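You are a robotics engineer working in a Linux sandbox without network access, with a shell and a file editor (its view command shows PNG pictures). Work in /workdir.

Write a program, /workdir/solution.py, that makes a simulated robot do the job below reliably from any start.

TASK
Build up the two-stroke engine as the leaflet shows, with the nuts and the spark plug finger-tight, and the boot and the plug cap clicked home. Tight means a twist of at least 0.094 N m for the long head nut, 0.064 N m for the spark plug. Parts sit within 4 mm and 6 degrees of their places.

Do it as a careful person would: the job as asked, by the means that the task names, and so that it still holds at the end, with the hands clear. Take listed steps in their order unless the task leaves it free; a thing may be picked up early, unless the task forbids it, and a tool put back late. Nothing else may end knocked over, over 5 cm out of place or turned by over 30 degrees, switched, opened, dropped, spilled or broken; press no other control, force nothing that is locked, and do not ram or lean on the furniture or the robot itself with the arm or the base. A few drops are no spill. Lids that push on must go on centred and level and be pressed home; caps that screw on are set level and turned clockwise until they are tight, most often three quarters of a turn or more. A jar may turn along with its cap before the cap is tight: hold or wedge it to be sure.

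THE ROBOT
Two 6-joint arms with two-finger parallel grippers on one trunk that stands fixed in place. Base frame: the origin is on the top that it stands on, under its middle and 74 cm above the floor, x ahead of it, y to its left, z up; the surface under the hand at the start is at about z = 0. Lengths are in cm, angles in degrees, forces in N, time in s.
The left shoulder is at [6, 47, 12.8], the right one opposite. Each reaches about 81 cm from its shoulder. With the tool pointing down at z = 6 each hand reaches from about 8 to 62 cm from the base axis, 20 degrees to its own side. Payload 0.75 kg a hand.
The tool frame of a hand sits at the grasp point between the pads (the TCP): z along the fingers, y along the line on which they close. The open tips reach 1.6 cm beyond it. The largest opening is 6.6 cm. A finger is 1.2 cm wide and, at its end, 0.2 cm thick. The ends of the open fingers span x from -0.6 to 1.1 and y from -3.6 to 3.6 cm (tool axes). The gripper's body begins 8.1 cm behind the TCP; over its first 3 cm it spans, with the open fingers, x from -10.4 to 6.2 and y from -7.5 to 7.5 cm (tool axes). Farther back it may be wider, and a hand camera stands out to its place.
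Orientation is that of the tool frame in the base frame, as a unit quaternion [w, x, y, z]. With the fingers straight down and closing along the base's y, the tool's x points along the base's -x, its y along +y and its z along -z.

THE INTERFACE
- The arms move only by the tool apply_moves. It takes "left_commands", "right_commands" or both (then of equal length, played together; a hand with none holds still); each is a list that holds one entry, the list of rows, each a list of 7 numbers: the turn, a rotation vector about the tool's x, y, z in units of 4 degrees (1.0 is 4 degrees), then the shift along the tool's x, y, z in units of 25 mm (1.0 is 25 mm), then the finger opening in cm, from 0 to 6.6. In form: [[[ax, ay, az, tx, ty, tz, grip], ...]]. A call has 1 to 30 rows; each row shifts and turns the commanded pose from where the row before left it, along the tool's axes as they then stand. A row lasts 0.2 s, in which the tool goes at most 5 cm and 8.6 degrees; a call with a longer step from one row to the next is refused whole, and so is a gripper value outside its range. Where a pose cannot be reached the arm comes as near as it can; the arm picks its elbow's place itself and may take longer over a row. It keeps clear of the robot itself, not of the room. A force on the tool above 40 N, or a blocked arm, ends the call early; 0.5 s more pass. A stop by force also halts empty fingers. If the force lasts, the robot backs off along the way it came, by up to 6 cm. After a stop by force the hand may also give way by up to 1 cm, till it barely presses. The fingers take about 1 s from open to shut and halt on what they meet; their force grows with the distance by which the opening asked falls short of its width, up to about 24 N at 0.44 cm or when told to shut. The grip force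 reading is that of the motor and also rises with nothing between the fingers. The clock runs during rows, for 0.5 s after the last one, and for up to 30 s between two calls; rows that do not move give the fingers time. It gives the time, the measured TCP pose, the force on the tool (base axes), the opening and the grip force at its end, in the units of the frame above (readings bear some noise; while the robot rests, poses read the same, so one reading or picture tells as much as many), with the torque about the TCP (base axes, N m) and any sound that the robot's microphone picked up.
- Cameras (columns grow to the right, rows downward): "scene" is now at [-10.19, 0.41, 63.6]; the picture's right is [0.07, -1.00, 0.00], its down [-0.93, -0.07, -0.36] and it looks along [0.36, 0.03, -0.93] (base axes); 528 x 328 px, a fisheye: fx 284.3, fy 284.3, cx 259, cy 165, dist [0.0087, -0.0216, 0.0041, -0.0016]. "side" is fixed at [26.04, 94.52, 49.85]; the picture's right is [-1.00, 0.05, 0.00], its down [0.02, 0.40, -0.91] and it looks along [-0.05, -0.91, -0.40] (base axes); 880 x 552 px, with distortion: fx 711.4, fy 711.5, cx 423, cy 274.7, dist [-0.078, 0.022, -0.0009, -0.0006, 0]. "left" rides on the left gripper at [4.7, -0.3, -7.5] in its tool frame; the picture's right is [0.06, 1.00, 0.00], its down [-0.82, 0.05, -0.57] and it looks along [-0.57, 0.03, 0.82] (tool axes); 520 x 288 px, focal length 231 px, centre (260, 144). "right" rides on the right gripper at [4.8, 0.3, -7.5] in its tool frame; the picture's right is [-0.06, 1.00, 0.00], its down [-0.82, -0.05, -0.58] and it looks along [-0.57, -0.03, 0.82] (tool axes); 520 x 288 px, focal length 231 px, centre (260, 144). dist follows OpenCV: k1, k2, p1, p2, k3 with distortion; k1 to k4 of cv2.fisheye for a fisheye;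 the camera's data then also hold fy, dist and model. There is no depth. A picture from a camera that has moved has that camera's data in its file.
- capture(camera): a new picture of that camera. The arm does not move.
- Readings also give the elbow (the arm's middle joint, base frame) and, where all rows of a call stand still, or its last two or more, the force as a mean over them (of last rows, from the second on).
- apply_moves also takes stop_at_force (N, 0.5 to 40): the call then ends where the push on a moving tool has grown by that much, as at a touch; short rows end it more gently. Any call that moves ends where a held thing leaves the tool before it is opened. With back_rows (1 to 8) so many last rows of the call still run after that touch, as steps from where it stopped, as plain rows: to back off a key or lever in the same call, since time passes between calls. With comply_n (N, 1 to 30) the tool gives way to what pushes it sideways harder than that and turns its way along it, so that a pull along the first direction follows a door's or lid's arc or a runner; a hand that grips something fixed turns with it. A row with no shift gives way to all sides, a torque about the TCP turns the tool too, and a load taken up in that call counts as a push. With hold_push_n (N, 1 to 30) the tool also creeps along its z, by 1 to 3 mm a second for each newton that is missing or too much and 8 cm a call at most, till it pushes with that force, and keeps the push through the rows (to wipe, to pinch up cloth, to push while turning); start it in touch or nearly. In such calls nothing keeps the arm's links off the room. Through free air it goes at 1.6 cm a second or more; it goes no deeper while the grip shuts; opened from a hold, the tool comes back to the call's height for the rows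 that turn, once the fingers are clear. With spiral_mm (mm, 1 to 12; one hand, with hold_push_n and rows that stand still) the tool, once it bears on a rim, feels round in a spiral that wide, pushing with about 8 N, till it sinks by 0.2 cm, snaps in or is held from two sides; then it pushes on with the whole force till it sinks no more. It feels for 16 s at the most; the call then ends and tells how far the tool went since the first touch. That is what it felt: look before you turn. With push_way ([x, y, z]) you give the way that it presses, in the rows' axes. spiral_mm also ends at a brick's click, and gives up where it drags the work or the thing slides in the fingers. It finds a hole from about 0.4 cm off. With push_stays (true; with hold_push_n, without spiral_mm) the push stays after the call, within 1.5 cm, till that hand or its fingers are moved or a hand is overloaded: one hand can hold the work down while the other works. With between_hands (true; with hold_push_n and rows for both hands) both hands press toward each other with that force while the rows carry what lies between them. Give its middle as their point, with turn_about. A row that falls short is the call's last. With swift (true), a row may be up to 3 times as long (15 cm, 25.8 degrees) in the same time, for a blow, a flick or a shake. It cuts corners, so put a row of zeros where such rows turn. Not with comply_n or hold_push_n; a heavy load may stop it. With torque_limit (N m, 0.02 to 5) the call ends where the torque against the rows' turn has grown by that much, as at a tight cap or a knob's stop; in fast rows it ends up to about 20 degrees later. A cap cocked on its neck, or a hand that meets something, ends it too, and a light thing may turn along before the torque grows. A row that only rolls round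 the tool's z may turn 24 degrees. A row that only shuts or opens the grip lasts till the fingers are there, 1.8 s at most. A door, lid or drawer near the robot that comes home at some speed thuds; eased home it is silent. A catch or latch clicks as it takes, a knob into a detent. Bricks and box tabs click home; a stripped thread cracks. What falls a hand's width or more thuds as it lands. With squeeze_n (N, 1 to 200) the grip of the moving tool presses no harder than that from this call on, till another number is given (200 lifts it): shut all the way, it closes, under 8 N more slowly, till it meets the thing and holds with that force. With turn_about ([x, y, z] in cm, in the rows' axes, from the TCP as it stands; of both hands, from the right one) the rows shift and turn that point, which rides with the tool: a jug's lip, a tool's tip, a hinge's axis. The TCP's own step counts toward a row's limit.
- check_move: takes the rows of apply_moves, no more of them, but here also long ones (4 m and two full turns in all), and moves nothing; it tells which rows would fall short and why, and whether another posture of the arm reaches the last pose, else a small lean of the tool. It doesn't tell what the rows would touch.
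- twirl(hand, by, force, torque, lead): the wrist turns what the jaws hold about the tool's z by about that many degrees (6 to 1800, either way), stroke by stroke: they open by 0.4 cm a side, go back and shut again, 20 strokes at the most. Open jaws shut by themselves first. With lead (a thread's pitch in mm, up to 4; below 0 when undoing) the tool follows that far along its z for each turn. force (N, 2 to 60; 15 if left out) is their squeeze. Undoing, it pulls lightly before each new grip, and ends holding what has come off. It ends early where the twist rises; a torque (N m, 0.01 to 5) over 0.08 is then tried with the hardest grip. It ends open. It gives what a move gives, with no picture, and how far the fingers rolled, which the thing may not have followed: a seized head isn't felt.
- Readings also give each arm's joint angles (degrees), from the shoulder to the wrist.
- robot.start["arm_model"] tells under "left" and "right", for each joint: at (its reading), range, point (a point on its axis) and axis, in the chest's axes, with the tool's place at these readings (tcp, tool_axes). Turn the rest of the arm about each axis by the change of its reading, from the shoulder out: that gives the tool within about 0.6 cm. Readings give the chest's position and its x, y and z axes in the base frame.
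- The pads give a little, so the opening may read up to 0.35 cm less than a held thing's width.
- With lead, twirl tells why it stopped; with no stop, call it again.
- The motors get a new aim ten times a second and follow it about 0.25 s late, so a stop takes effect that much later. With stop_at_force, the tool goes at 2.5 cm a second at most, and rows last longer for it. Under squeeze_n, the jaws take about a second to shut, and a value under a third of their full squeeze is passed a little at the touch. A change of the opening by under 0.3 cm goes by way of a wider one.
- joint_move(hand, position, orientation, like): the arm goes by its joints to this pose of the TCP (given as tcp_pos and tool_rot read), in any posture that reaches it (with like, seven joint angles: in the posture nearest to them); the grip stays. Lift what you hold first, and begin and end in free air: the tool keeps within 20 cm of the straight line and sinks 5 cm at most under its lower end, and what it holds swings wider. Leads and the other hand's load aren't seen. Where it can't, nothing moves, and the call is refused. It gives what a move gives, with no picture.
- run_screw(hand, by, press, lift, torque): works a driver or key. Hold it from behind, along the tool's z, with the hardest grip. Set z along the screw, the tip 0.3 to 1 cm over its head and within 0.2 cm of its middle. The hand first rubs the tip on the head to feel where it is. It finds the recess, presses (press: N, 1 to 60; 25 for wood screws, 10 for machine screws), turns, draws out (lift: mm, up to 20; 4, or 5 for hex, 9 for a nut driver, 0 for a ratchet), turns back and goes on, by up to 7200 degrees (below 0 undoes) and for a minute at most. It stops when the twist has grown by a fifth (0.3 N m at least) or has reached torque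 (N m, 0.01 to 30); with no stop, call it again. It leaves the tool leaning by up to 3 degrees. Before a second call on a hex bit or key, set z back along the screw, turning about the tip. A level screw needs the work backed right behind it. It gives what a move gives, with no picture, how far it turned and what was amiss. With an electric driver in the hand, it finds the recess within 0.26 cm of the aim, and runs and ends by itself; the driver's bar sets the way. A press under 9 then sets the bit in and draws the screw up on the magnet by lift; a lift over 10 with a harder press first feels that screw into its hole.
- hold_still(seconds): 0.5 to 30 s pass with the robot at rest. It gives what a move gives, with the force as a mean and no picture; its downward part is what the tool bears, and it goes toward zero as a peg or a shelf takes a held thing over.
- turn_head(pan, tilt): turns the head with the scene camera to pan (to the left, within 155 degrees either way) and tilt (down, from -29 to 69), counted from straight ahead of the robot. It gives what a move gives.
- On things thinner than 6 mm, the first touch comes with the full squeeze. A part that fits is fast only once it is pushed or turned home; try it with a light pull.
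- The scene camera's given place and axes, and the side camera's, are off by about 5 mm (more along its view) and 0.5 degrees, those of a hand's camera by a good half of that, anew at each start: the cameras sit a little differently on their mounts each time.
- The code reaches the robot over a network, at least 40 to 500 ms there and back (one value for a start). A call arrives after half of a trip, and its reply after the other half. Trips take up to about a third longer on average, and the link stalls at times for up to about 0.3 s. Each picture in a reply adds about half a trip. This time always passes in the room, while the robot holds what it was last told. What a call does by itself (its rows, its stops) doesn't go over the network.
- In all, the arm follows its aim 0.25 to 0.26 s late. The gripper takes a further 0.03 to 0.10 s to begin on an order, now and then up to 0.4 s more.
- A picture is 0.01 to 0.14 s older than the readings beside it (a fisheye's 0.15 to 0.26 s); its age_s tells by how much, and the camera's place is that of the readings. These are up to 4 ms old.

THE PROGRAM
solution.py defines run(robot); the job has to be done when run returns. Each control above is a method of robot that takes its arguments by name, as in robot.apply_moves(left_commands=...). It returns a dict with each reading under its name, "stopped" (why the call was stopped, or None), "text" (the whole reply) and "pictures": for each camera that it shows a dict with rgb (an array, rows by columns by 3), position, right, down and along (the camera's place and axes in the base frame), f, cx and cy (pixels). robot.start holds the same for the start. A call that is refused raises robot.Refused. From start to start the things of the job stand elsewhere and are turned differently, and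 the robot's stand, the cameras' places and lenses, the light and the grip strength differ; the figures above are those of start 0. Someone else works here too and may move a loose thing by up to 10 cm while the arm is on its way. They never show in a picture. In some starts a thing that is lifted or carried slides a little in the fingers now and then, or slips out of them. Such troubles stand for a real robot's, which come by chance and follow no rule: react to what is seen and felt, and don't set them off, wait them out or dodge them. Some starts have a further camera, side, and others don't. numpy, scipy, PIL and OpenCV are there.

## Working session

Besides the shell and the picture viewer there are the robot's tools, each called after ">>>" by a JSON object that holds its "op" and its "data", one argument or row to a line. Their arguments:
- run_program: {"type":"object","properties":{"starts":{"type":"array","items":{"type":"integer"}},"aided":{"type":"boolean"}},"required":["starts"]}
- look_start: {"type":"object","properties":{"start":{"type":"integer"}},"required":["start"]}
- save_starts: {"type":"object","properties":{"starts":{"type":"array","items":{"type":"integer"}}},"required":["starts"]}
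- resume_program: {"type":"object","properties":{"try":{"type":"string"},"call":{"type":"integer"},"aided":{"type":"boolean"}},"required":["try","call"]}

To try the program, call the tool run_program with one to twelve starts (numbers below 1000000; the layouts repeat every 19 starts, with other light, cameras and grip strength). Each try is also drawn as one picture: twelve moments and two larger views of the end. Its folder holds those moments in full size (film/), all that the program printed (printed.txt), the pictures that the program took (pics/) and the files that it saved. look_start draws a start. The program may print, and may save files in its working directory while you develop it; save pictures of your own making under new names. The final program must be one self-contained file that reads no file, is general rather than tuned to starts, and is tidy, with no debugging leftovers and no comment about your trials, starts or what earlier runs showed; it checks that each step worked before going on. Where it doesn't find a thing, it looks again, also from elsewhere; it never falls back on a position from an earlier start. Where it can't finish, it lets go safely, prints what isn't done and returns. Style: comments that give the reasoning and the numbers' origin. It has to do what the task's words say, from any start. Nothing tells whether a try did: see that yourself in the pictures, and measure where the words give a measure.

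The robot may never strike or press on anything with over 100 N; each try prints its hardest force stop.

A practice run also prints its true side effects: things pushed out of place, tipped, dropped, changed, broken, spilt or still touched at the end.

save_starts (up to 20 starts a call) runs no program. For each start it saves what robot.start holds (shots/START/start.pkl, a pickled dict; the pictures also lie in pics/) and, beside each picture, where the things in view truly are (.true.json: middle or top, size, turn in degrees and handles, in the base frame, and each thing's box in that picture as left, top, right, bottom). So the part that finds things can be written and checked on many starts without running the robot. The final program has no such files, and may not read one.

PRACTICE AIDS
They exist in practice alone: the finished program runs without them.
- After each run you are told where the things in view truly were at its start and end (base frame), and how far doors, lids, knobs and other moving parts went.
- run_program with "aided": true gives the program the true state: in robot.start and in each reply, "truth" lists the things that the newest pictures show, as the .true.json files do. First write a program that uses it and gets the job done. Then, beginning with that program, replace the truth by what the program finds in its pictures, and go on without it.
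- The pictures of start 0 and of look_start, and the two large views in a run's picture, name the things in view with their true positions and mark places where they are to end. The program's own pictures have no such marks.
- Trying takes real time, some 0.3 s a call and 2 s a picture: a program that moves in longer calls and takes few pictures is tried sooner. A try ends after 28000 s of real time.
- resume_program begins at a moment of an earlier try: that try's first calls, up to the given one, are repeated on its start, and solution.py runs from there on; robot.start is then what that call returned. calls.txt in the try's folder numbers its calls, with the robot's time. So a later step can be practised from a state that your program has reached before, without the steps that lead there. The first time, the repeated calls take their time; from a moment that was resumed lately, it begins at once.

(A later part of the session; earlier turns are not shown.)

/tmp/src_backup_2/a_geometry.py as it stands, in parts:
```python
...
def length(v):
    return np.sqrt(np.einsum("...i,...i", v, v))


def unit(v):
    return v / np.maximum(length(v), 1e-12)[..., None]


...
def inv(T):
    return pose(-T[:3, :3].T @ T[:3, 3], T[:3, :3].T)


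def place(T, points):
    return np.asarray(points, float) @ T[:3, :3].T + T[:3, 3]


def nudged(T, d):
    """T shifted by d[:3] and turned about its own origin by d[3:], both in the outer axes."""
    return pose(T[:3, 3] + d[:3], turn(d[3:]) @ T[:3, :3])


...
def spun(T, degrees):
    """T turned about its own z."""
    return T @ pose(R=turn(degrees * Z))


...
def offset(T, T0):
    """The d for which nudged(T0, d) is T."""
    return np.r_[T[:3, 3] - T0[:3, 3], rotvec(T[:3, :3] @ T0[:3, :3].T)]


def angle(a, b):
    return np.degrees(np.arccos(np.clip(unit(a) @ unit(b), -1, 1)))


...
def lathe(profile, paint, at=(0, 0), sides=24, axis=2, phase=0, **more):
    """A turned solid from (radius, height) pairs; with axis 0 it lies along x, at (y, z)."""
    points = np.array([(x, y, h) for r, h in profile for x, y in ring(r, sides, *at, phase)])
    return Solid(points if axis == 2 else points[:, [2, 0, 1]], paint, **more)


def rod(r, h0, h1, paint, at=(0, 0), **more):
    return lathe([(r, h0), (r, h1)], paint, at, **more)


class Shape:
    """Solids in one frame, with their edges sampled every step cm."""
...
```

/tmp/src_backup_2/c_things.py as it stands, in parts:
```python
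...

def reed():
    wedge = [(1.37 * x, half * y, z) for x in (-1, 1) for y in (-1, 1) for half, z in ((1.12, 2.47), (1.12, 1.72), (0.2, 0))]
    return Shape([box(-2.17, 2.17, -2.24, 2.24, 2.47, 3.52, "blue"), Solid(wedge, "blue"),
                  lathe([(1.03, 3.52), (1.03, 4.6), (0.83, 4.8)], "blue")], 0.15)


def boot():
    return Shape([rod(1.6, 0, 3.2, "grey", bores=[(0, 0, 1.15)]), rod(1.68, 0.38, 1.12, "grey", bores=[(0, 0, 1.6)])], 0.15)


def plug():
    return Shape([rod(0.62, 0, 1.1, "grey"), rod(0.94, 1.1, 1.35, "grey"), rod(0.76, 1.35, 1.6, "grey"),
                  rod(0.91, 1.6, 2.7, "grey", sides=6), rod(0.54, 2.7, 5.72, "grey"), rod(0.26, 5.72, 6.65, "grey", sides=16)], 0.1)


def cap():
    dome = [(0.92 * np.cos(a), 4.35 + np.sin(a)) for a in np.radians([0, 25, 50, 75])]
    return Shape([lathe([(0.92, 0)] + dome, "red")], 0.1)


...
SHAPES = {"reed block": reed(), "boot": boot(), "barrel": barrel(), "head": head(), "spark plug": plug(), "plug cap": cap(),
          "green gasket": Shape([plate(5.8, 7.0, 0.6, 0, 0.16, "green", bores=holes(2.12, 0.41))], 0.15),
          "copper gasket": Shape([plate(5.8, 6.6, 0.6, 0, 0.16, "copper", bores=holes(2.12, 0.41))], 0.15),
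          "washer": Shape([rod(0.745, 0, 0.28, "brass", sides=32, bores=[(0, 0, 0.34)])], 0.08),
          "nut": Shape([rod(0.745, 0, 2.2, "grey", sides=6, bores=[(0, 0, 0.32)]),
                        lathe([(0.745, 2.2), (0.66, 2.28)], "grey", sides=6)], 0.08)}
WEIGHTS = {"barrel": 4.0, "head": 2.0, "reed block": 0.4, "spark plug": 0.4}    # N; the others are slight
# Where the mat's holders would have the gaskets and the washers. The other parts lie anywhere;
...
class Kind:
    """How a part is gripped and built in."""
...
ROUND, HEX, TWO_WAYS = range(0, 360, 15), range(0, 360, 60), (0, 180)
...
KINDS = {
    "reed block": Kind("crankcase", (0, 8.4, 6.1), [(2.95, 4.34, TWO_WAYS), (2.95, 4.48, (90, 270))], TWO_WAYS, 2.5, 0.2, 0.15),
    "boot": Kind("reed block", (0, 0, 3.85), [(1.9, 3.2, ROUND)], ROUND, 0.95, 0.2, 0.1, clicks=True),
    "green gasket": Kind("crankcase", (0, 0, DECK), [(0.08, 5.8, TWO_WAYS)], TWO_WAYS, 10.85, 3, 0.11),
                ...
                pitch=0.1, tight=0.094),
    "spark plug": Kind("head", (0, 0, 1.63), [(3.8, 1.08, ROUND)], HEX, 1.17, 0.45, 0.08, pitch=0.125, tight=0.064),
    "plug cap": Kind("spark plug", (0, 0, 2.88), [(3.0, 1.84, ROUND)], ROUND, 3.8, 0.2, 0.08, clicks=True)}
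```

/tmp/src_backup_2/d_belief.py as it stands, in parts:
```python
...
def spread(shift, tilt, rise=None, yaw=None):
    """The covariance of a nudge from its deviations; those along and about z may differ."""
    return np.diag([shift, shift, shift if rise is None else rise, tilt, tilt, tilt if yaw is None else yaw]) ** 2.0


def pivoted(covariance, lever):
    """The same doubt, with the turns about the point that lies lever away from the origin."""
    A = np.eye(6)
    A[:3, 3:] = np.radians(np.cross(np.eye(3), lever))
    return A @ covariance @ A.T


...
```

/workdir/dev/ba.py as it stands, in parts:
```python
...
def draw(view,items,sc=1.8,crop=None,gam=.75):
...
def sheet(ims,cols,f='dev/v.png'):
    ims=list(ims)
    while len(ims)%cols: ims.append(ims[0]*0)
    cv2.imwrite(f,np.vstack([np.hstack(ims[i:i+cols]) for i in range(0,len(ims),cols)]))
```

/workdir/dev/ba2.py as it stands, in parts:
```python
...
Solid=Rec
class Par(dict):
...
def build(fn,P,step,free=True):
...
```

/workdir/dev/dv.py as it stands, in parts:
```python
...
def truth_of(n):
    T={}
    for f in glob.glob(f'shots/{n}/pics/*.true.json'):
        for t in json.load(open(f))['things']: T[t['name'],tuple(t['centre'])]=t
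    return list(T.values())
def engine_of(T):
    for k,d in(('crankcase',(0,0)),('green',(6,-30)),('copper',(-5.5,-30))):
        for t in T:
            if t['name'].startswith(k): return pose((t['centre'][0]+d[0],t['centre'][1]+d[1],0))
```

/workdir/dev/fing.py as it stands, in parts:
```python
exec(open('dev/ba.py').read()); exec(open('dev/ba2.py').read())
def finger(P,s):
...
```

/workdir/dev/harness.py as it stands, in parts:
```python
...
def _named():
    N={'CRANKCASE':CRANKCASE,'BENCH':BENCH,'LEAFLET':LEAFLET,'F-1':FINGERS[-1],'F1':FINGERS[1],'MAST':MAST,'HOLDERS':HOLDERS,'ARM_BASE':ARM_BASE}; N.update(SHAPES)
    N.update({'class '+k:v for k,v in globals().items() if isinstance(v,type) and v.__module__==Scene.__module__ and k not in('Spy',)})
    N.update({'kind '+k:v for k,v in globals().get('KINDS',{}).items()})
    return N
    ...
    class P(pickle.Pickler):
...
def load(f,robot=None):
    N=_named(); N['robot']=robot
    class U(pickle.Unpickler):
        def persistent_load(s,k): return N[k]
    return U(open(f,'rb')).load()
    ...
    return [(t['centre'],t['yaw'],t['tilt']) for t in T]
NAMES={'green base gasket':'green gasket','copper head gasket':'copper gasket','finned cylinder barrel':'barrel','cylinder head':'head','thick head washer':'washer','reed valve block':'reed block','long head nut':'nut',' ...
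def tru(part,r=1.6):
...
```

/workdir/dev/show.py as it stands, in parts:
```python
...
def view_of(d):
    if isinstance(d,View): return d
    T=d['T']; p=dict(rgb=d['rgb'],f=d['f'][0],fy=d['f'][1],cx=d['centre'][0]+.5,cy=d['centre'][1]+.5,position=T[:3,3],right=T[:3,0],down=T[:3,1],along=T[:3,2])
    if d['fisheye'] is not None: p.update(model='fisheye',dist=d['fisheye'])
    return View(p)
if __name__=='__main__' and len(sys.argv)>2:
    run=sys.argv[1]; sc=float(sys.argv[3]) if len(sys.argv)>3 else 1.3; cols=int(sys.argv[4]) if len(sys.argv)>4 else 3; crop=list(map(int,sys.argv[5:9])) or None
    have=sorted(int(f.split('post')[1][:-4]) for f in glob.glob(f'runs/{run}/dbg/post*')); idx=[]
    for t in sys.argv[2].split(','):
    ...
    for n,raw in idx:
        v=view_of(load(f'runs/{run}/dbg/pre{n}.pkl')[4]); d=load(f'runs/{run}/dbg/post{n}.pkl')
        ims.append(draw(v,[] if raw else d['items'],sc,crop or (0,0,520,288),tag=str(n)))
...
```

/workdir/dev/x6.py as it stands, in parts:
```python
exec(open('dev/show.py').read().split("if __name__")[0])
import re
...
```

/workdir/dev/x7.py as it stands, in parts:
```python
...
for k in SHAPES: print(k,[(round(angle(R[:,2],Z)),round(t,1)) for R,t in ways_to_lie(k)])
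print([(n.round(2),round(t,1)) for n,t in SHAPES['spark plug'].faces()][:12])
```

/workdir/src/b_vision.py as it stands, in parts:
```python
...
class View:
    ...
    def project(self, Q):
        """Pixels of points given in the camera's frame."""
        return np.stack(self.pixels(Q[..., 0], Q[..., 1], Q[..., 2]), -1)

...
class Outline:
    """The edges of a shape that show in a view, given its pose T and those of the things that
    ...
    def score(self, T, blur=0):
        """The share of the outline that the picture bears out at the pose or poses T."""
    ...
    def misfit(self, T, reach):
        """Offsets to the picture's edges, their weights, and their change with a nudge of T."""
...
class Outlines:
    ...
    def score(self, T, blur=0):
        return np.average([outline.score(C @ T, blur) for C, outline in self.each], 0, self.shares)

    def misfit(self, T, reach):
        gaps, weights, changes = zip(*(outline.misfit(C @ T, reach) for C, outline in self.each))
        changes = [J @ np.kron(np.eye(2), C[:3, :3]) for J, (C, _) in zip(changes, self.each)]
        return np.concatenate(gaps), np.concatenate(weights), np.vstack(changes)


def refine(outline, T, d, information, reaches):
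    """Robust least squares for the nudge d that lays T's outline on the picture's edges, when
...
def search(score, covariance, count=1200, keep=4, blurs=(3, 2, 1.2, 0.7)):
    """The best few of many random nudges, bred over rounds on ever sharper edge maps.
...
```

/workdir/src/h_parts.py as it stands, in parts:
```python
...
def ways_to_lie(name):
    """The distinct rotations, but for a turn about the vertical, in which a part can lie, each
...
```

```bash
cd /workdir; cp -r src /tmp/src_backup_3; cat > dev/fit3.py <<'E'
# fit shape parameters from pictures of several runs; each picture has its own free pose
exec(open('dev/show.py').read().split("if __name__")[0])
which=sys.argv[1]; name={'plug':'spark plug','reed':'reed block','nut':'nut','boot':'boot','cap':'plug cap'}[which]
data=[]
for run in sorted(glob.glob('runs/016_start*')):
    have=sorted(int(f.split('post')[1][:-4]) for f in glob.glob(f'{run}/dbg/post*')); cnt=0
    log=open(run+'/log.txt').read()
    ns=[int(m) for m in re.findall(r'\[(\d+) \d+s\] make_out '+name,log)][:(6 if which!='nut' else 14)]
    if which=='plug': ns+=[647,604,607] if run[-2:] in('70','64') else []
    for n in ns:
        if n not in have: continue
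        sc,arm,a,k,v=load(f'{run}/dbg/pre{n}.pkl'); d=load(f'{run}/dbg/post{n}.pkl')
        p=arm.load or list(a[0])[0]
        if p.name!=name: continue
        i=sc.things.index(p); C=d['items'][i][1]; K=d['items'][0][1]   # part and bench in the camera
        E=engine_of(truth_of(int(run.split('start')[1])%19))[:3,3]
        m=place(inv(K)@C,p.shape.middle)+E
        c=[np.array(t['centre']) for t in d['truth'] if NAMES.get(t['name'])==name and length(np.array(t['centre'])-m)<1]
        if not c: continue
        C2=C.copy(); C2[:3,3]+=K[:3,:3]@(c[0]-m)
        data.append((run[-2:]+':'+str(n),view_of(v),C,C2,d['items'][:i]+d['items'][i+1:]))
print(len(data))
exec(open('dev/ba2.py').read())
def plug_(P):
    t=P('t',1.2); return [lathe([(P('r0',.53),0),(P('r1',.64),P('c',.2)),(P['r1'],t)],'grey'),rod(P('r2',.94),t,P('h2',1.45),'grey'),rod(P('r3',.77),P['h2'],P('h3',1.78),'grey'),
      rod(P('r4',.92),P['h3'],P('h4',2.8),'grey',sides=6),rod(P('r5',.54),P['h4'],P('h5',5.8),'grey'),rod(P('r6',.26),P['h5'],P('H',6.7),'grey',sides=16)]
def reed_(P):
    wedge=[(P('wx',1.37)*x,half*y,z) for x in(-1,1) for y in(-1,1) for half,z in((P('wy',1.12),2.47),(P['wy'],P('wz',1.72)),(P('wt',.2),0))]
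    c=P('c',.12); fl=[(x*(P('fx',2.2)-i),y*(P('fy',2.3)-i),z) for x in(-1,1) for y in(-1,1) for i,z in((c,P('f0',2.47)),(0,P['f0']+c),(0,P('f1',3.52)-c),(c,P['f1']))]
    return [Solid(fl,'blue'),Solid(wedge,'blue'),lathe([(P('r0',1.09),P['f1']),(P['r0'],P('h0',4.6)),(P('r1',.92),P('H',4.8))],'blue',bores=[(0,0,P('b',.8))])]
def nut_(P):
    return [rod(P('r',.745),0,P('h',2.2),'grey',sides=6,bores=[(0,0,P('b',.32))]),lathe([(P['r'],P['h']),(P('r1',.66),P('H',2.28))],'grey',sides=6)]
fn={'plug':plug_,'reed':reed_,'nut':nut_}[which]; P=Par(); fn(P); fixed={'plug':['H'],'reed':['H'],'nut':['b']}[which]
poses=[C2 for *_,C2,_ in data]
for reach in(2.5,2,1.5,1.5,1.2,1.2):
    sh,D=build(fn,P,.1); keys=[k for k in D if k not in fixed]; H=np.eye(len(keys))/.15**2; g=np.zeros(len(keys)); sc=[]; back=[]
    for j,(tag,v,C,C2,others) in enumerate(data):
        T=poses[j]; o=Outline(v,sh,T,others,800)
        I=np.linalg.inv(pivoted(spread(.08,3),T[:3,:3]@sh.middle))
        if len(o.points)<10: back.append(None); continue
        d,_=refine(o,C2,offset(T,C2),I,(reach,)); T=poses[j]=nudged(C2,d)
        gap,w,J=o.misfit(T,reach); w=w/(1+(gap/(.4*reach))**2)**2; Jl=J[:,:3]@T[:3,:3]; K=np.stack([(Jl*D[k][o.index]).sum(1) for k in keys],1)
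        A=J.T@(J*w[:,None])+I; B=J.T@(K*w[:,None]); H+=K.T@(K*w[:,None])-B.T@np.linalg.solve(A,B); g+=K.T@(w*gap)-B.T@np.linalg.solve(A,J.T@(w*gap)-I@d)
        sc.append((o.score(T),d[:3]@unit(T[:3,3])))
    for k,x in zip(keys,np.linalg.solve(H,g)): P[k]+=x
    print(reach,np.mean(sc,0),np.std(sc,0),{k:round(float(x),3) for k,x in P.items()},flush=True)
ims=[]
for (tag,v,C,C2,others),T in list(zip(data,poses))[::max(1,len(data)//12)][:12]:
    c=np.int32(v.project(place(T,sh.middle))); r=int(sh.radius*231/length(T[:3,3]))+3; x0,y0=np.clip(c-r,0,v.size-2*r)
    ims.append(cv2.resize(draw(v,[(sh,T)],480/(2*r),(x0,y0,x0+2*r,y0+2*r),tag=tag),(480,480)))
sheet(ims,4,f'dev/v_{which}.png')
E
(timeout 500 python dev/fit3.py plug > /tmp/plug.txt 2>&1 &) ; timeout 500 python dev/fit3.py reed; sleep 5; cat /tmp/plug.txt
```

```text
38
28
Traceback (most recent call last):
  File "/workdir/dev/fit3.py", line 33, in <module>
    fn={'plug':plug_,'reed':reed_,'nut':nut_}[which]; P=Par(); fn(P); fixed={'plug':['H'],'reed':['H'],'nut':['b']}[which]
                                                               ~~^^^
  File "/workdir/dev/fit3.py", line 25, in plug_
    t=P('t',1.2); return [lathe([(P('r0',.53),0),(P('r1',.64),P('c',.2)),(P['r1'],t)],'grey'),rod(P('r2',.94),t,P('h2',1.45),'grey'),rod(P('r3',.77),P['h2'],P('h3',1.78),'grey'),
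                          ~~~~~^^^^^^^^^^^^^^^^^^^^^^^^^^^^^^^^^^^^^^^^^^^^^^^^^^^^^^^^^^^^^^
  File "src/a_geometry.py", line 188, in lathe
    return Solid(points if axis == 2 else points[:, [2, 0, 1]], paint, **more)
  File "<string>", line 7, in __init__
AttributeError: type object 'Rec' has no attribute 'made'Traceback (most recent call last):
  File "/workdir/dev/fit3.py", line 33, in <module>
    fn={'plug':plug_,'reed':reed_,'nut':nut_}[which]; P=Par(); fn(P); fixed={'plug':['H'],'reed':['H'],'nut':['b']}[which]
                                                               ~~^^^
  File "/workdir/dev/fit3.py", line 30, in reed_
    return [Solid(fl,'blue'),Solid(wedge,'blue'),lathe([(P('r0',1.09),P['f1']),(P['r0'],P('h0',4.6)),(P('r1',.92),P('H',4.8))],'blue',bores=[(0,0,P('b',.8))])]
            ~~~~~^^^^^^^^^^^
  File "<string>", line 7, in __init__
AttributeError: type object 'Rec' has no attribute 'made'
```

```bash
cd /workdir; sed -i 's/P=Par(); fn(P); fixed/P=Par(); Rec.made=[]; fn(P); fixed/' dev/fit3.py; export OMP_NUM_THREADS=1; (timeout 500 python dev/fit3.py plug > /tmp/plug.txt 2>&1 &) ; timeout 500 python dev/fit3.py reed; sleep 8; cat /tmp/plug.txt
```

```text
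38
topology wt
topology fx
topology fy
2.5 [0.67 0.01] [0.16 0.05] {'wy': 1.128, 'wz': 1.786, 'wt': 0.2, 'wx': 1.372, 'c': 0.127, 'f0': 2.46, 'f1': 3.54, 'fx': 2.2, 'fy': 2.3, 'r0': 1.095, 'h0': 4.629, 'r1': 0.921, 'H': 4.8, 'b': 0.794}
topology wt
topology fx
topology fy
2 [0.67 0.01] [0.16 0.06] {'wy': 1.136, 'wz': 1.813, 'wt': 0.2, 'wx': 1.369, 'c': 0.137, 'f0': 2.456, 'f1': 3.557, 'fx': 2.2, 'fy': 2.3, 'r0': 1.099, 'h0': 4.645, 'r1': 0.921, 'H': 4.8, 'b': 0.79}
topology wt
topology fx
topology fy
1.5 [0.66 0.  ] [0.17 0.06] {'wy': 1.145, 'wz': 1.828, 'wt': 0.2, 'wx': 1.365, 'c': 0.145, 'f0': 2.454, 'f1': 3.572, 'fx': 2.2, 'fy': 2.3, 'r0': 1.102, 'h0': 4.653, 'r1': 0.921, 'H': 4.8, 'b': 0.789}
topology wt
topology fx
topology fy
1.5 [0.66 0.  ] [0.17 0.06] {'wy': 1.152, 'wz': 1.837, 'wt': 0.2, 'wx': 1.358, 'c': 0.148, 'f0': 2.451, 'f1': 3.585, 'fx': 2.2, 'fy': 2.3, 'r0': 1.103, 'h0': 4.657, 'r1': 0.922, 'H': 4.8, 'b': 0.789}
topology wt
topology fx
topology fy
1.2 [0.66 0.01] [0.17 0.06] {'wy': 1.157, 'wz': 1.843, 'wt': 0.2, 'wx': 1.354, 'c': 0.15, 'f0': 2.448, 'f1': 3.593, 'fx': 2.2, 'fy': 2.3, 'r0': 1.104, 'h0': 4.659, 'r1': 0.922, 'H': 4.8, 'b': 0.789}
topology wt
topology fx
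topology fy
1.2 [0.66 0.01] [0.17 0.06] {'wy': 1.16, 'wz': 1.847, 'wt': 0.2, 'wx': 1.352, 'c': 0.152, 'f0': 2.446, 'f1': 3.599, 'fx': 2.2, 'fy': 2.3, 'r0': 1.104, 'h0': 4.66, 'r1': 0.923, 'H': 4.8, 'b': 0.789}
28
topology t
topology h5
2.5 [0.52 0.  ] [0.12 0.03] {'t': 1.2, 'r0': 0.537, 'r1': 0.65, 'c': 0.148, 'r2': 0.937, 'h2': 1.43, 'r3': 0.764, 'h3': 1.779, 'r4': 0.912, 'h4': 2.792, 'r5': 0.544, 'h5': 5.8, 'r6': 0.262, 'H': 6.7}
topology h5
2 [ 0.54 -0.  ] [0.12 0.03] {'t': 1.197, 'r0': 0.585, 'r1': 0.652, 'c': 0.14, 'r2': 0.937, 'h2': 1.411, 'r3': 0.762, 'h3': 1.765, 'r4': 0.907, 'h4': 2.781, 'r5': 0.546, 'h5': 5.8, 'r6': 0.264, 'H': 6.7}
topology h5
1.5 [ 0.54 -0.  ] [0.12 0.03] {'t': 1.201, 'r0': 0.581, 'r1': 0.652, 'c': 0.085, 'r2': 0.938, 'h2': 1.401, 'r3': 0.763, 'h3': 1.759, 'r4': 0.905, 'h4': 2.775, 'r5': 0.546, 'h5': 5.8, 'r6': 0.267, 'H': 6.7}
topology h5
1.5 [ 0.55 -0.  ] [0.12 0.03] {'t': 1.206, 'r0': 0.585, 'r1': 0.651, 'c': 0.077, 'r2': 0.938, 'h2': 1.391, 'r3': 0.764, 'h3': 1.756, 'r4': 0.903, 'h4': 2.769, 'r5': 0.546, 'h5': 5.8, 'r6': 0.27, 'H': 6.7}
topology h5
1.2 [ 0.55 -0.  ] [0.11 0.03] {'t': 1.21, 'r0': 0.585, 'r1': 0.651, 'c': 0.074, 'r2': 0.938, 'h2': 1.383, 'r3': 0.766, 'h3': 1.756, 'r4': 0.902, 'h4': 2.765, 'r5': 0.547, 'h5': 5.8, 'r6': 0.272, 'H': 6.7}
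topology h5
1.2 [ 0.55 -0.01] [0.11 0.03] {'t': 1.212, 'r0': 0.582, 'r1': 0.651, 'c': 0.072, 'r2': 0.939, 'h2': 1.376, 'r3': 0.767, 'h3': 1.754, 'r4': 0.901, 'h4': 2.761, 'r5': 0.547, 'h5': 5.8, 'r6': 0.274, 'H': 6.7}
```

```bash
cd /workdir; export OMP_NUM_THREADS=1; timeout 500 python dev/fit3.py nut | tail -2; python -c "
import cv2,numpy as np
a=[cv2.resize(cv2.imread(f'dev/v_{k}.png'),None,fx=.7,fy=.7,interpolation=cv2.INTER_AREA) for k in('reed','nut')]
cv2.imwrite('dev/v.png',np.vstack(a))"
```

```text
topology h
1.2 [ 0.52 -0.01] [0.1  0.03] {'r': 0.725, 'h': 2.2, 'b': 0.32, 'r1': 0.722, 'H': 2.204}
```

View /workdir/dev/v.png

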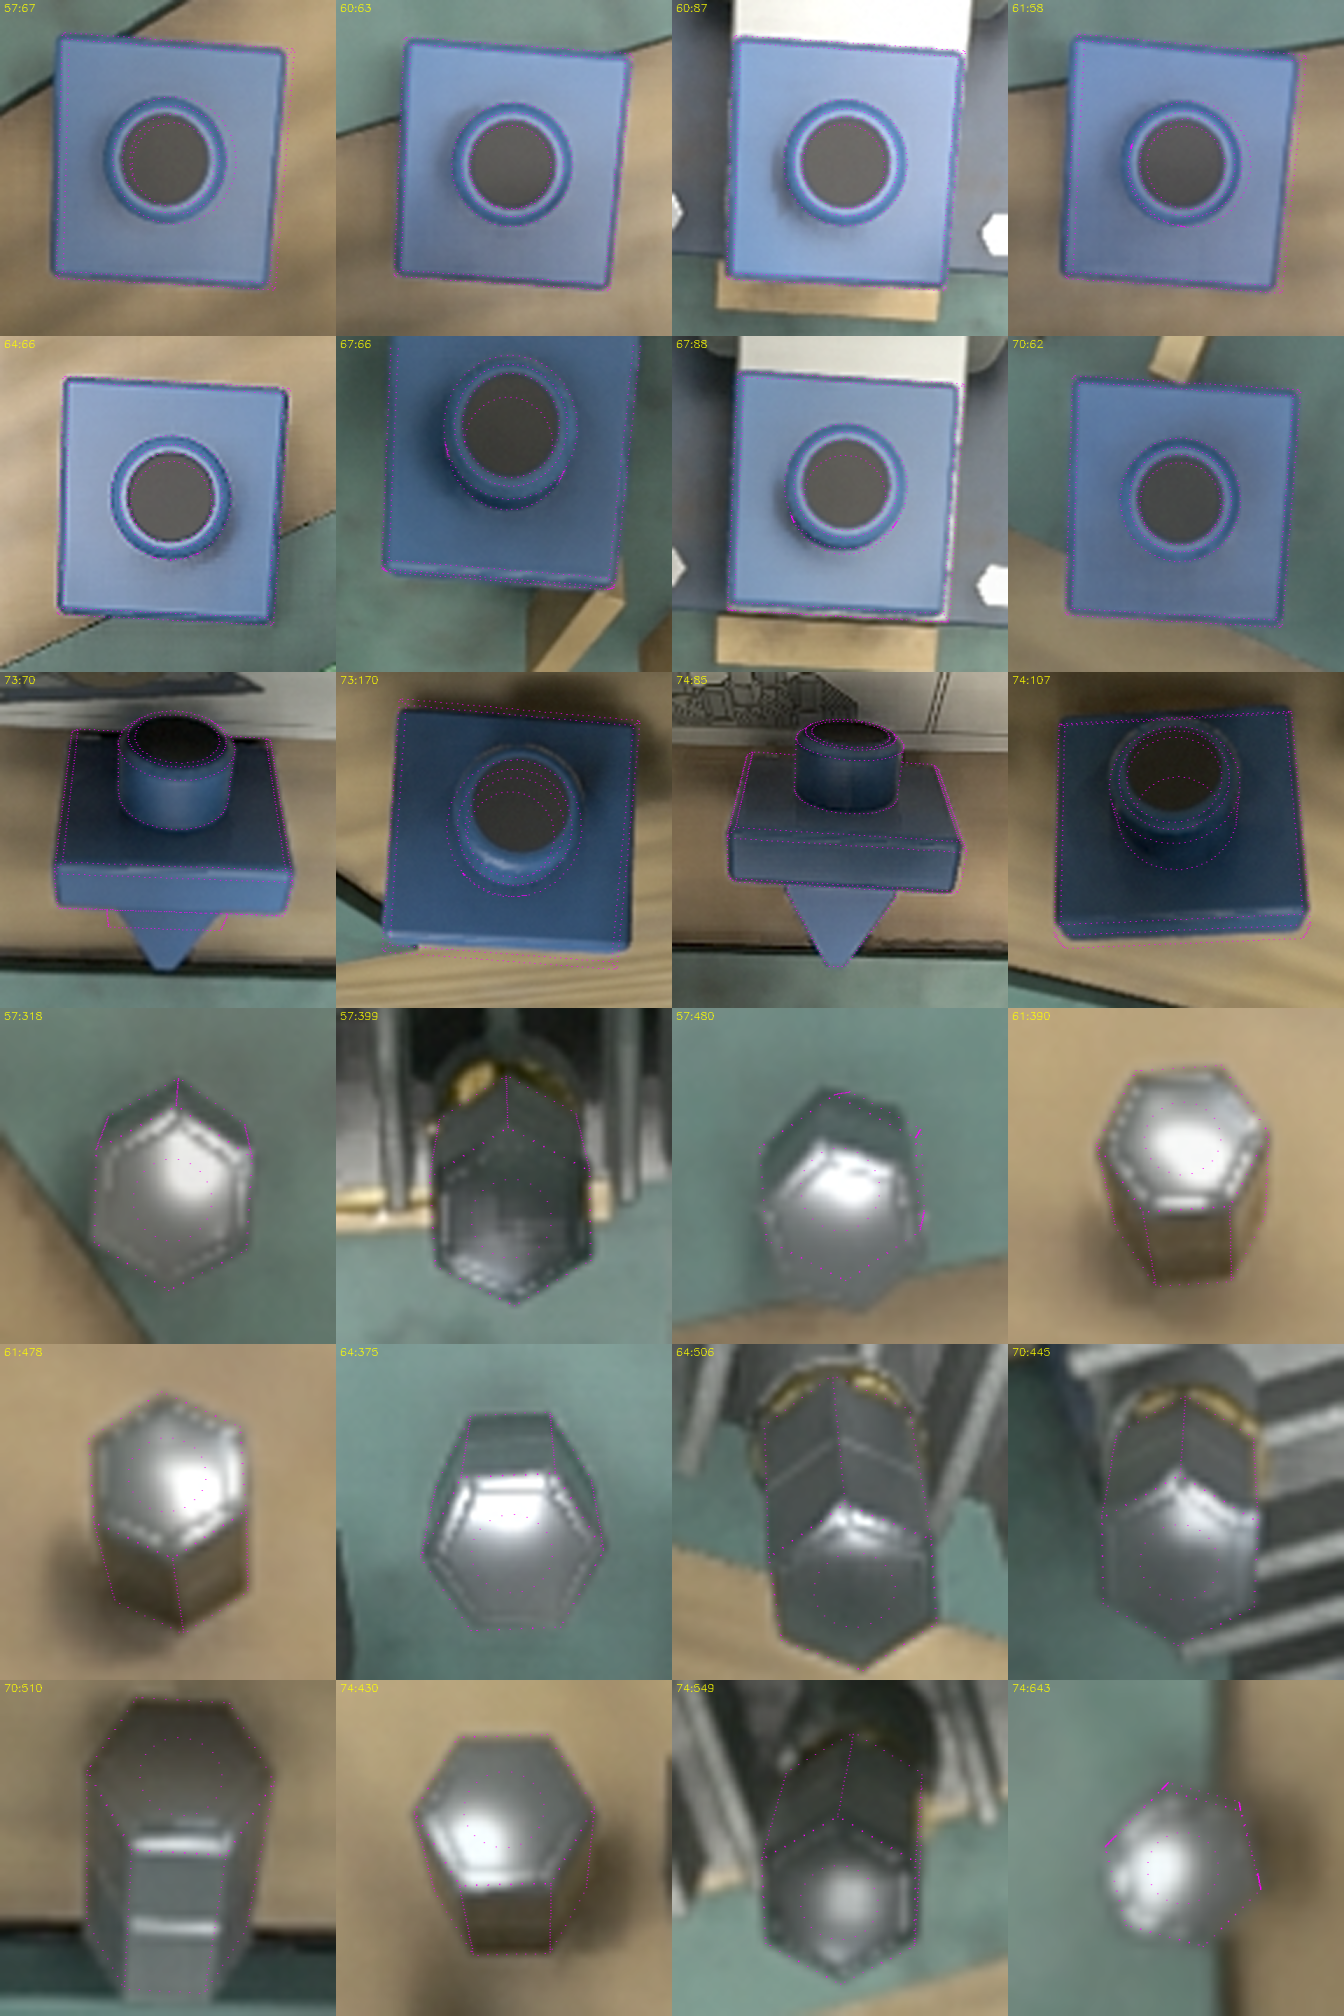

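```bash
cd /workdir; python - <<'E'
import re
p='src/c_things.py'; s=open(p).read()
a=s.index('def reed():'); b=s.index('def boot():')
s=s[:a]+'''def reed():
    corners = list(itertools.product((-1, 1), repeat=2))
    wedge = [(1.36 * x, half * y, z) for x, y in corners for half, z in ((1.15, 2.45), (1.15, 1.83), (0.2, 0))]
    flange = [((2.19 - bevel) * x, (2.29 - bevel) * y, z) for x, y in corners
              for bevel, z in ((0.14, 2.45), (0, 2.59), (0, 3.44), (0.14, 3.58))]
    return Shape([Solid(flange, "blue"), Solid(wedge, "blue"), lathe([(1.1, 3.58), (1.1, 4.64), (0.92, 4.8)], "blue"),
                  rod(0.79, 4.79, 4.805, "grey")], 0.15)


'''+s[b:]
a=s.index('def plug():'); b=s.index('def cap():')
s=s[:a]+'''def plug():
    return Shape([lathe([(0.56, 0), (0.65, 0.17), (0.65, 1.21)], "grey"), rod(0.94, 1.21, 1.4, "grey"), rod(0.765, 1.4, 1.755, "grey"),
                  rod(0.905, 1.755, 2.765, "grey", sides=6), rod(0.547, 2.765, 5.8, "grey"), rod(0.27, 5.8, 6.7, "grey")], 0.1)


'''+s[b:]
s=s.replace('''Shape([rod(0.745, 0, 2.2, "grey", sides=6, bores=[(0, 0, 0.32)]),
                        lathe([(0.745, 2.2), (0.66, 2.28)]''','''Shape([rod(0.735, 0, 2.2, "grey", sides=6, bores=[(0, 0, 0.32)]),
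                        lathe([(0.735, 2.2), (0.66, 2.28)]''')
s=s.replace('''(0, 8.4, 6.1), [(2.95, 4.34, TWO_WAYS), (2.95, 4.48, (90, 270))], TWO_WAYS, 2.5, 0.2, 0.15)''','''(0, 8.4, 6.25), [(3.0, 4.3, TWO_WAYS), (3.0, 4.5, (90, 270))], TWO_WAYS, 2.35, 0.1, 0.15)''')
s=s.replace('Kind("reed block", (0, 0, 3.85)','Kind("reed block", (0, 0, 3.67)')
s=s.replace('Kind("head", (0, 0, 1.63)','Kind("head", (0, 0, 1.6)').replace('HEX, 1.17, 0.45','HEX, 1.2, 0.45').replace('Kind("spark plug", (0, 0, 2.88)','Kind("spark plug", (0, 0, 2.91)')
s=s.replace('''WEIGHTS = {''','''STUB = Shape(SHAPES["barrel"].solids[2:4], 0.2)
WEIGHTS = {''')
open(p,'w').write(s)
E
sed -i "s/'ARM_BASE':ARM_BASE}/'ARM_BASE':ARM_BASE,'STUB':STUB}/" dev/harness.py
cat > dev/x7.py <<'E'
exec(open('dev/show.py').read().split("if __name__")[0])
for k in ('reed block','spark plug'): print(k,[(round(angle(R[:,2],Z)),round(float(t),1)) for R,t in ways_to_lie(k)],SHAPES[k].radius)
rows=[]
for run in sorted(glob.glob('runs/016_start*')):
    have=sorted(int(f.split('post')[1][:-4]) for f in glob.glob(f'{run}/dbg/post*'))
    log=open(run+'/log.txt').read(); m=re.search(r'\[(\d+) \d+s\] make_out barrel 0.[6-9]',log)
    if not m: continue
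    n0=int(m[1]); sc,arm,a,k,v=load(f'{run}/dbg/pre{n0}.pkl'); d=load(f'{run}/dbg/post{n0}.pkl'); i=sc.things.index(list(a[0])[0])
    B=inv(d['items'][0][1])@d['items'][i][1]; rest=[(s,inv(d['items'][0][1])@T) for j,(s,T) in enumerate(d['items'][:-2]) if j not in(0,i)]
    if run[-2:]=='70': B=spun(B,180)
    out=[]
    for n in [n for n in have if n<=n0+2 and (run[-2:]!='74' or n>=n0)]:
        v=view_of(load(f'{run}/dbg/pre{n}.pkl')[4]); d=load(f'{run}/dbg/post{n}.pkl'); K=d['items'][0][1]
        if v.fisheye is not None: continue
        r=[]
        for T in(K@B,K@spun(B,180)):
            o=Outline(v,STUB,T,d['items'][-2:]+[(SHAPES['barrel'],T)]+[(s,K@To) for s,To in rest]); r+=[round(o.weight.sum()),round(float(o.score(T,0.7)),2)]
        if max(r[0],r[2])>30: out.append((n,round(length(T[:3,3])),*r))
    print(run[-2:],out)
E
python dev/x7.py
```

```text
reed block [(0, 4.3), (51, 37.4), (180, 20.1), (72, 16.2), (132, 15.6), (135, 13.1)] 3.976456494166634
spark plug [(0, 11.9), (95, 4.3), (180, 3.8)] 3.604122639422804
57 [(8, 36, 98, 0.23, 0, 0.0), (12, 37, 101, 0.31, 27, -0.0), (16, 40, 96, 0.43, 0, 0.0), (19, 52, 36, 0.17, 0, 0.0), (21, 48, 92, 0.47, 0, 0.0), (27, 40, 111, 0.48, 0, 0.0), (32, 40, 0, 0.0, 95, 0.03), (34, 49, 0, 0.0, 59, -0.04), (36, 32, 27, 0.22, 109, 0.0), (53, 54, 57, 0.46, 0, 0.0), (57, 40, 140, 0.55, 0, 0.0), (59, 41, 112, 0.46, 0, 0.0), (64, 20, 68, 0.5, 155, -0.02), (78, 25, 38, 0.18, 0, 0.0), (80, 24, 39, 0.24, 0, 0.0), (89, 24, 74, 0.44, 0, 0.0), (91, 22, 167, 0.37, 0, 0.0), (93, 19, 208, 0.52, 0, 0.0), (98, 21, 179, 0.38, 0, 0.0), (101, 25, 97, 0.51, 0, 0.0), (103, 24, 49, 0.44, 0, 0.0), (112, 26, 146, 0.43, 0, 0.0), (124, 37, 114, 0.45, 0, 0.0), (126, 36, 117, 0.47, 0, 0.0), (139, 31, 153, 0.51, 0, 0.0), (141, 20, 38, 0.37, 153, -0.02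), (143, 16, 0, 0.0, 175, 0.13)]
61 [(8, 39, 98, 0.15, 0, 0.0), (12, 40, 68, 0.29, 57, -0.17), (14, 25, 74, 0.47, 0, 0.0), (16, 40, 98, 0.35, 0, 0.0), (21, 48, 87, 0.44, 0, 0.0), (36, 46, 0, 0.0, 101, 0.05), (82, 24, 51, 0.25, 0, 0.0), (95, 26, 166, 0.39, 0, 0.0), (97, 25, 177, 0.41, 0, 0.0), (105, 26, 162, 0.41, 0, 0.0), (117, 37, 113, 0.36, 0, 0.0), (119, 37, 117, 0.39, 0, 0.0), (132, 31, 153, 0.45, 0, 0.0), (134, 21, 0, 0.0, 122, 0.18), (136, 21, 0, 0.0, 129, 0.13)]
64 [(8, 41, 0, 0.0, 86, -0.12), (12, 45, 88, 0.29, 7, 0.13), (14, 29, 0, 0.0, 116, -0.09), (16, 43, 0, 0.0, 99, 0.11), (19, 56, 10, 0.34, 44, 0.07), (21, 50, 0, 0.0, 49, -0.08), (23, 51, 33, 0.26, 67, 0.04), (25, 51, 0, 0.0, 88, 0.07), (27, 43, 0, 0.0, 121, 0.03), (34, 43, 99, 0.48, 0, 0.0), (36, 35, 113, 0.44, 0, 0.0), (44, 45, 0, 0.0, 56, 0.13), (49, 57, 0, 0.0, 87, -0.02), (55, 45, 0, 0.0, 62, -0.08), (98, 30, 0, 0.0, 142, 0.05), (100, 29, 0, 0.0, 153, 0.03), (110, 30, 0, 0.0, 140, 0.06), (139, 21, 0, 0.0, 124, -0.16), (141, 17, 0, 0.0, 78, -0.04)]
70 [(8, 45, 6, 0.27, 97, 0.12), (10, 37, 0, 0.0, 80, 0.05), (14, 35, 18, 0.5, 169, 0.04), (16, 39, 0, 0.0, 81, -0.0), (19, 48, 42, 0.03, 41, 0.02), (21, 41, 106, 0.3, 8, 0.25), (23, 45, 70, -0.08, 19, -0.23), (25, 39, 95, 0.27, 0, 0.0), (27, 48, 66, 0.12, 12, 0.09), (34, 51, 0, 0.0, 96, -0.03), (53, 45, 31, 0.14, 0, 0.0), (92, 28, 0, 0.0, 129, -0.02), (94, 27, 0, 0.0, 137, -0.0), (102, 28, 0, 0.0, 130, -0.01), (115, 36, 0, 0.0, 81, -0.02), (117, 35, 0, 0.0, 79, -0.03), (129, 30, 109, 0.47, 86, -0.02), (131, 21, 0, 0.0, 34, -0.01)]
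74 [(252, 21, 34, 0.55, 150, -0.07), (254, 17, 0, 0.0, 171, -0.03)]
75 [(20, 53, 0, 0.0, 101, 0.02), (26, 48, 0, 0.0, 128, 0.06), (37, 44, 116, 0.48, 0, 0.0), (39, 33, 101, 0.32, 0, 0.0), (41, 36, 76, 0.36, 87, -0.17), (73, 34, 0, 0.0, 171, -0.04), (75, 34, 0, 0.0, 176, -0.05), (89, 34, 0, 0.0, 176, -0.05), (143, 21, 69, 0.57, 122, -0.0), (145, 17, 0, 0.0, 63, 0.11)]
```

```bash
cd /workdir; wc -l src/*.py; ls runs | tail -15
```

```text
   249 src/a_geometry.py
   219 src/b_vision.py
   158 src/c_things.py
    96 src/d_belief.py
   237 src/e_arm.py
   277 src/f_scene.py
   118 src/g_finding.py
   299 src/h_parts.py
   304 src/i_hands.py
   217 src/j_mating.py
    88 src/k_run.py
  2262 total
016_start60
016_start61
016_start64
016_start67
016_start70
016_start72
016_start73
016_start74
016_start75
m_0
m_1
m_10
m_13
m_3
m_5
```

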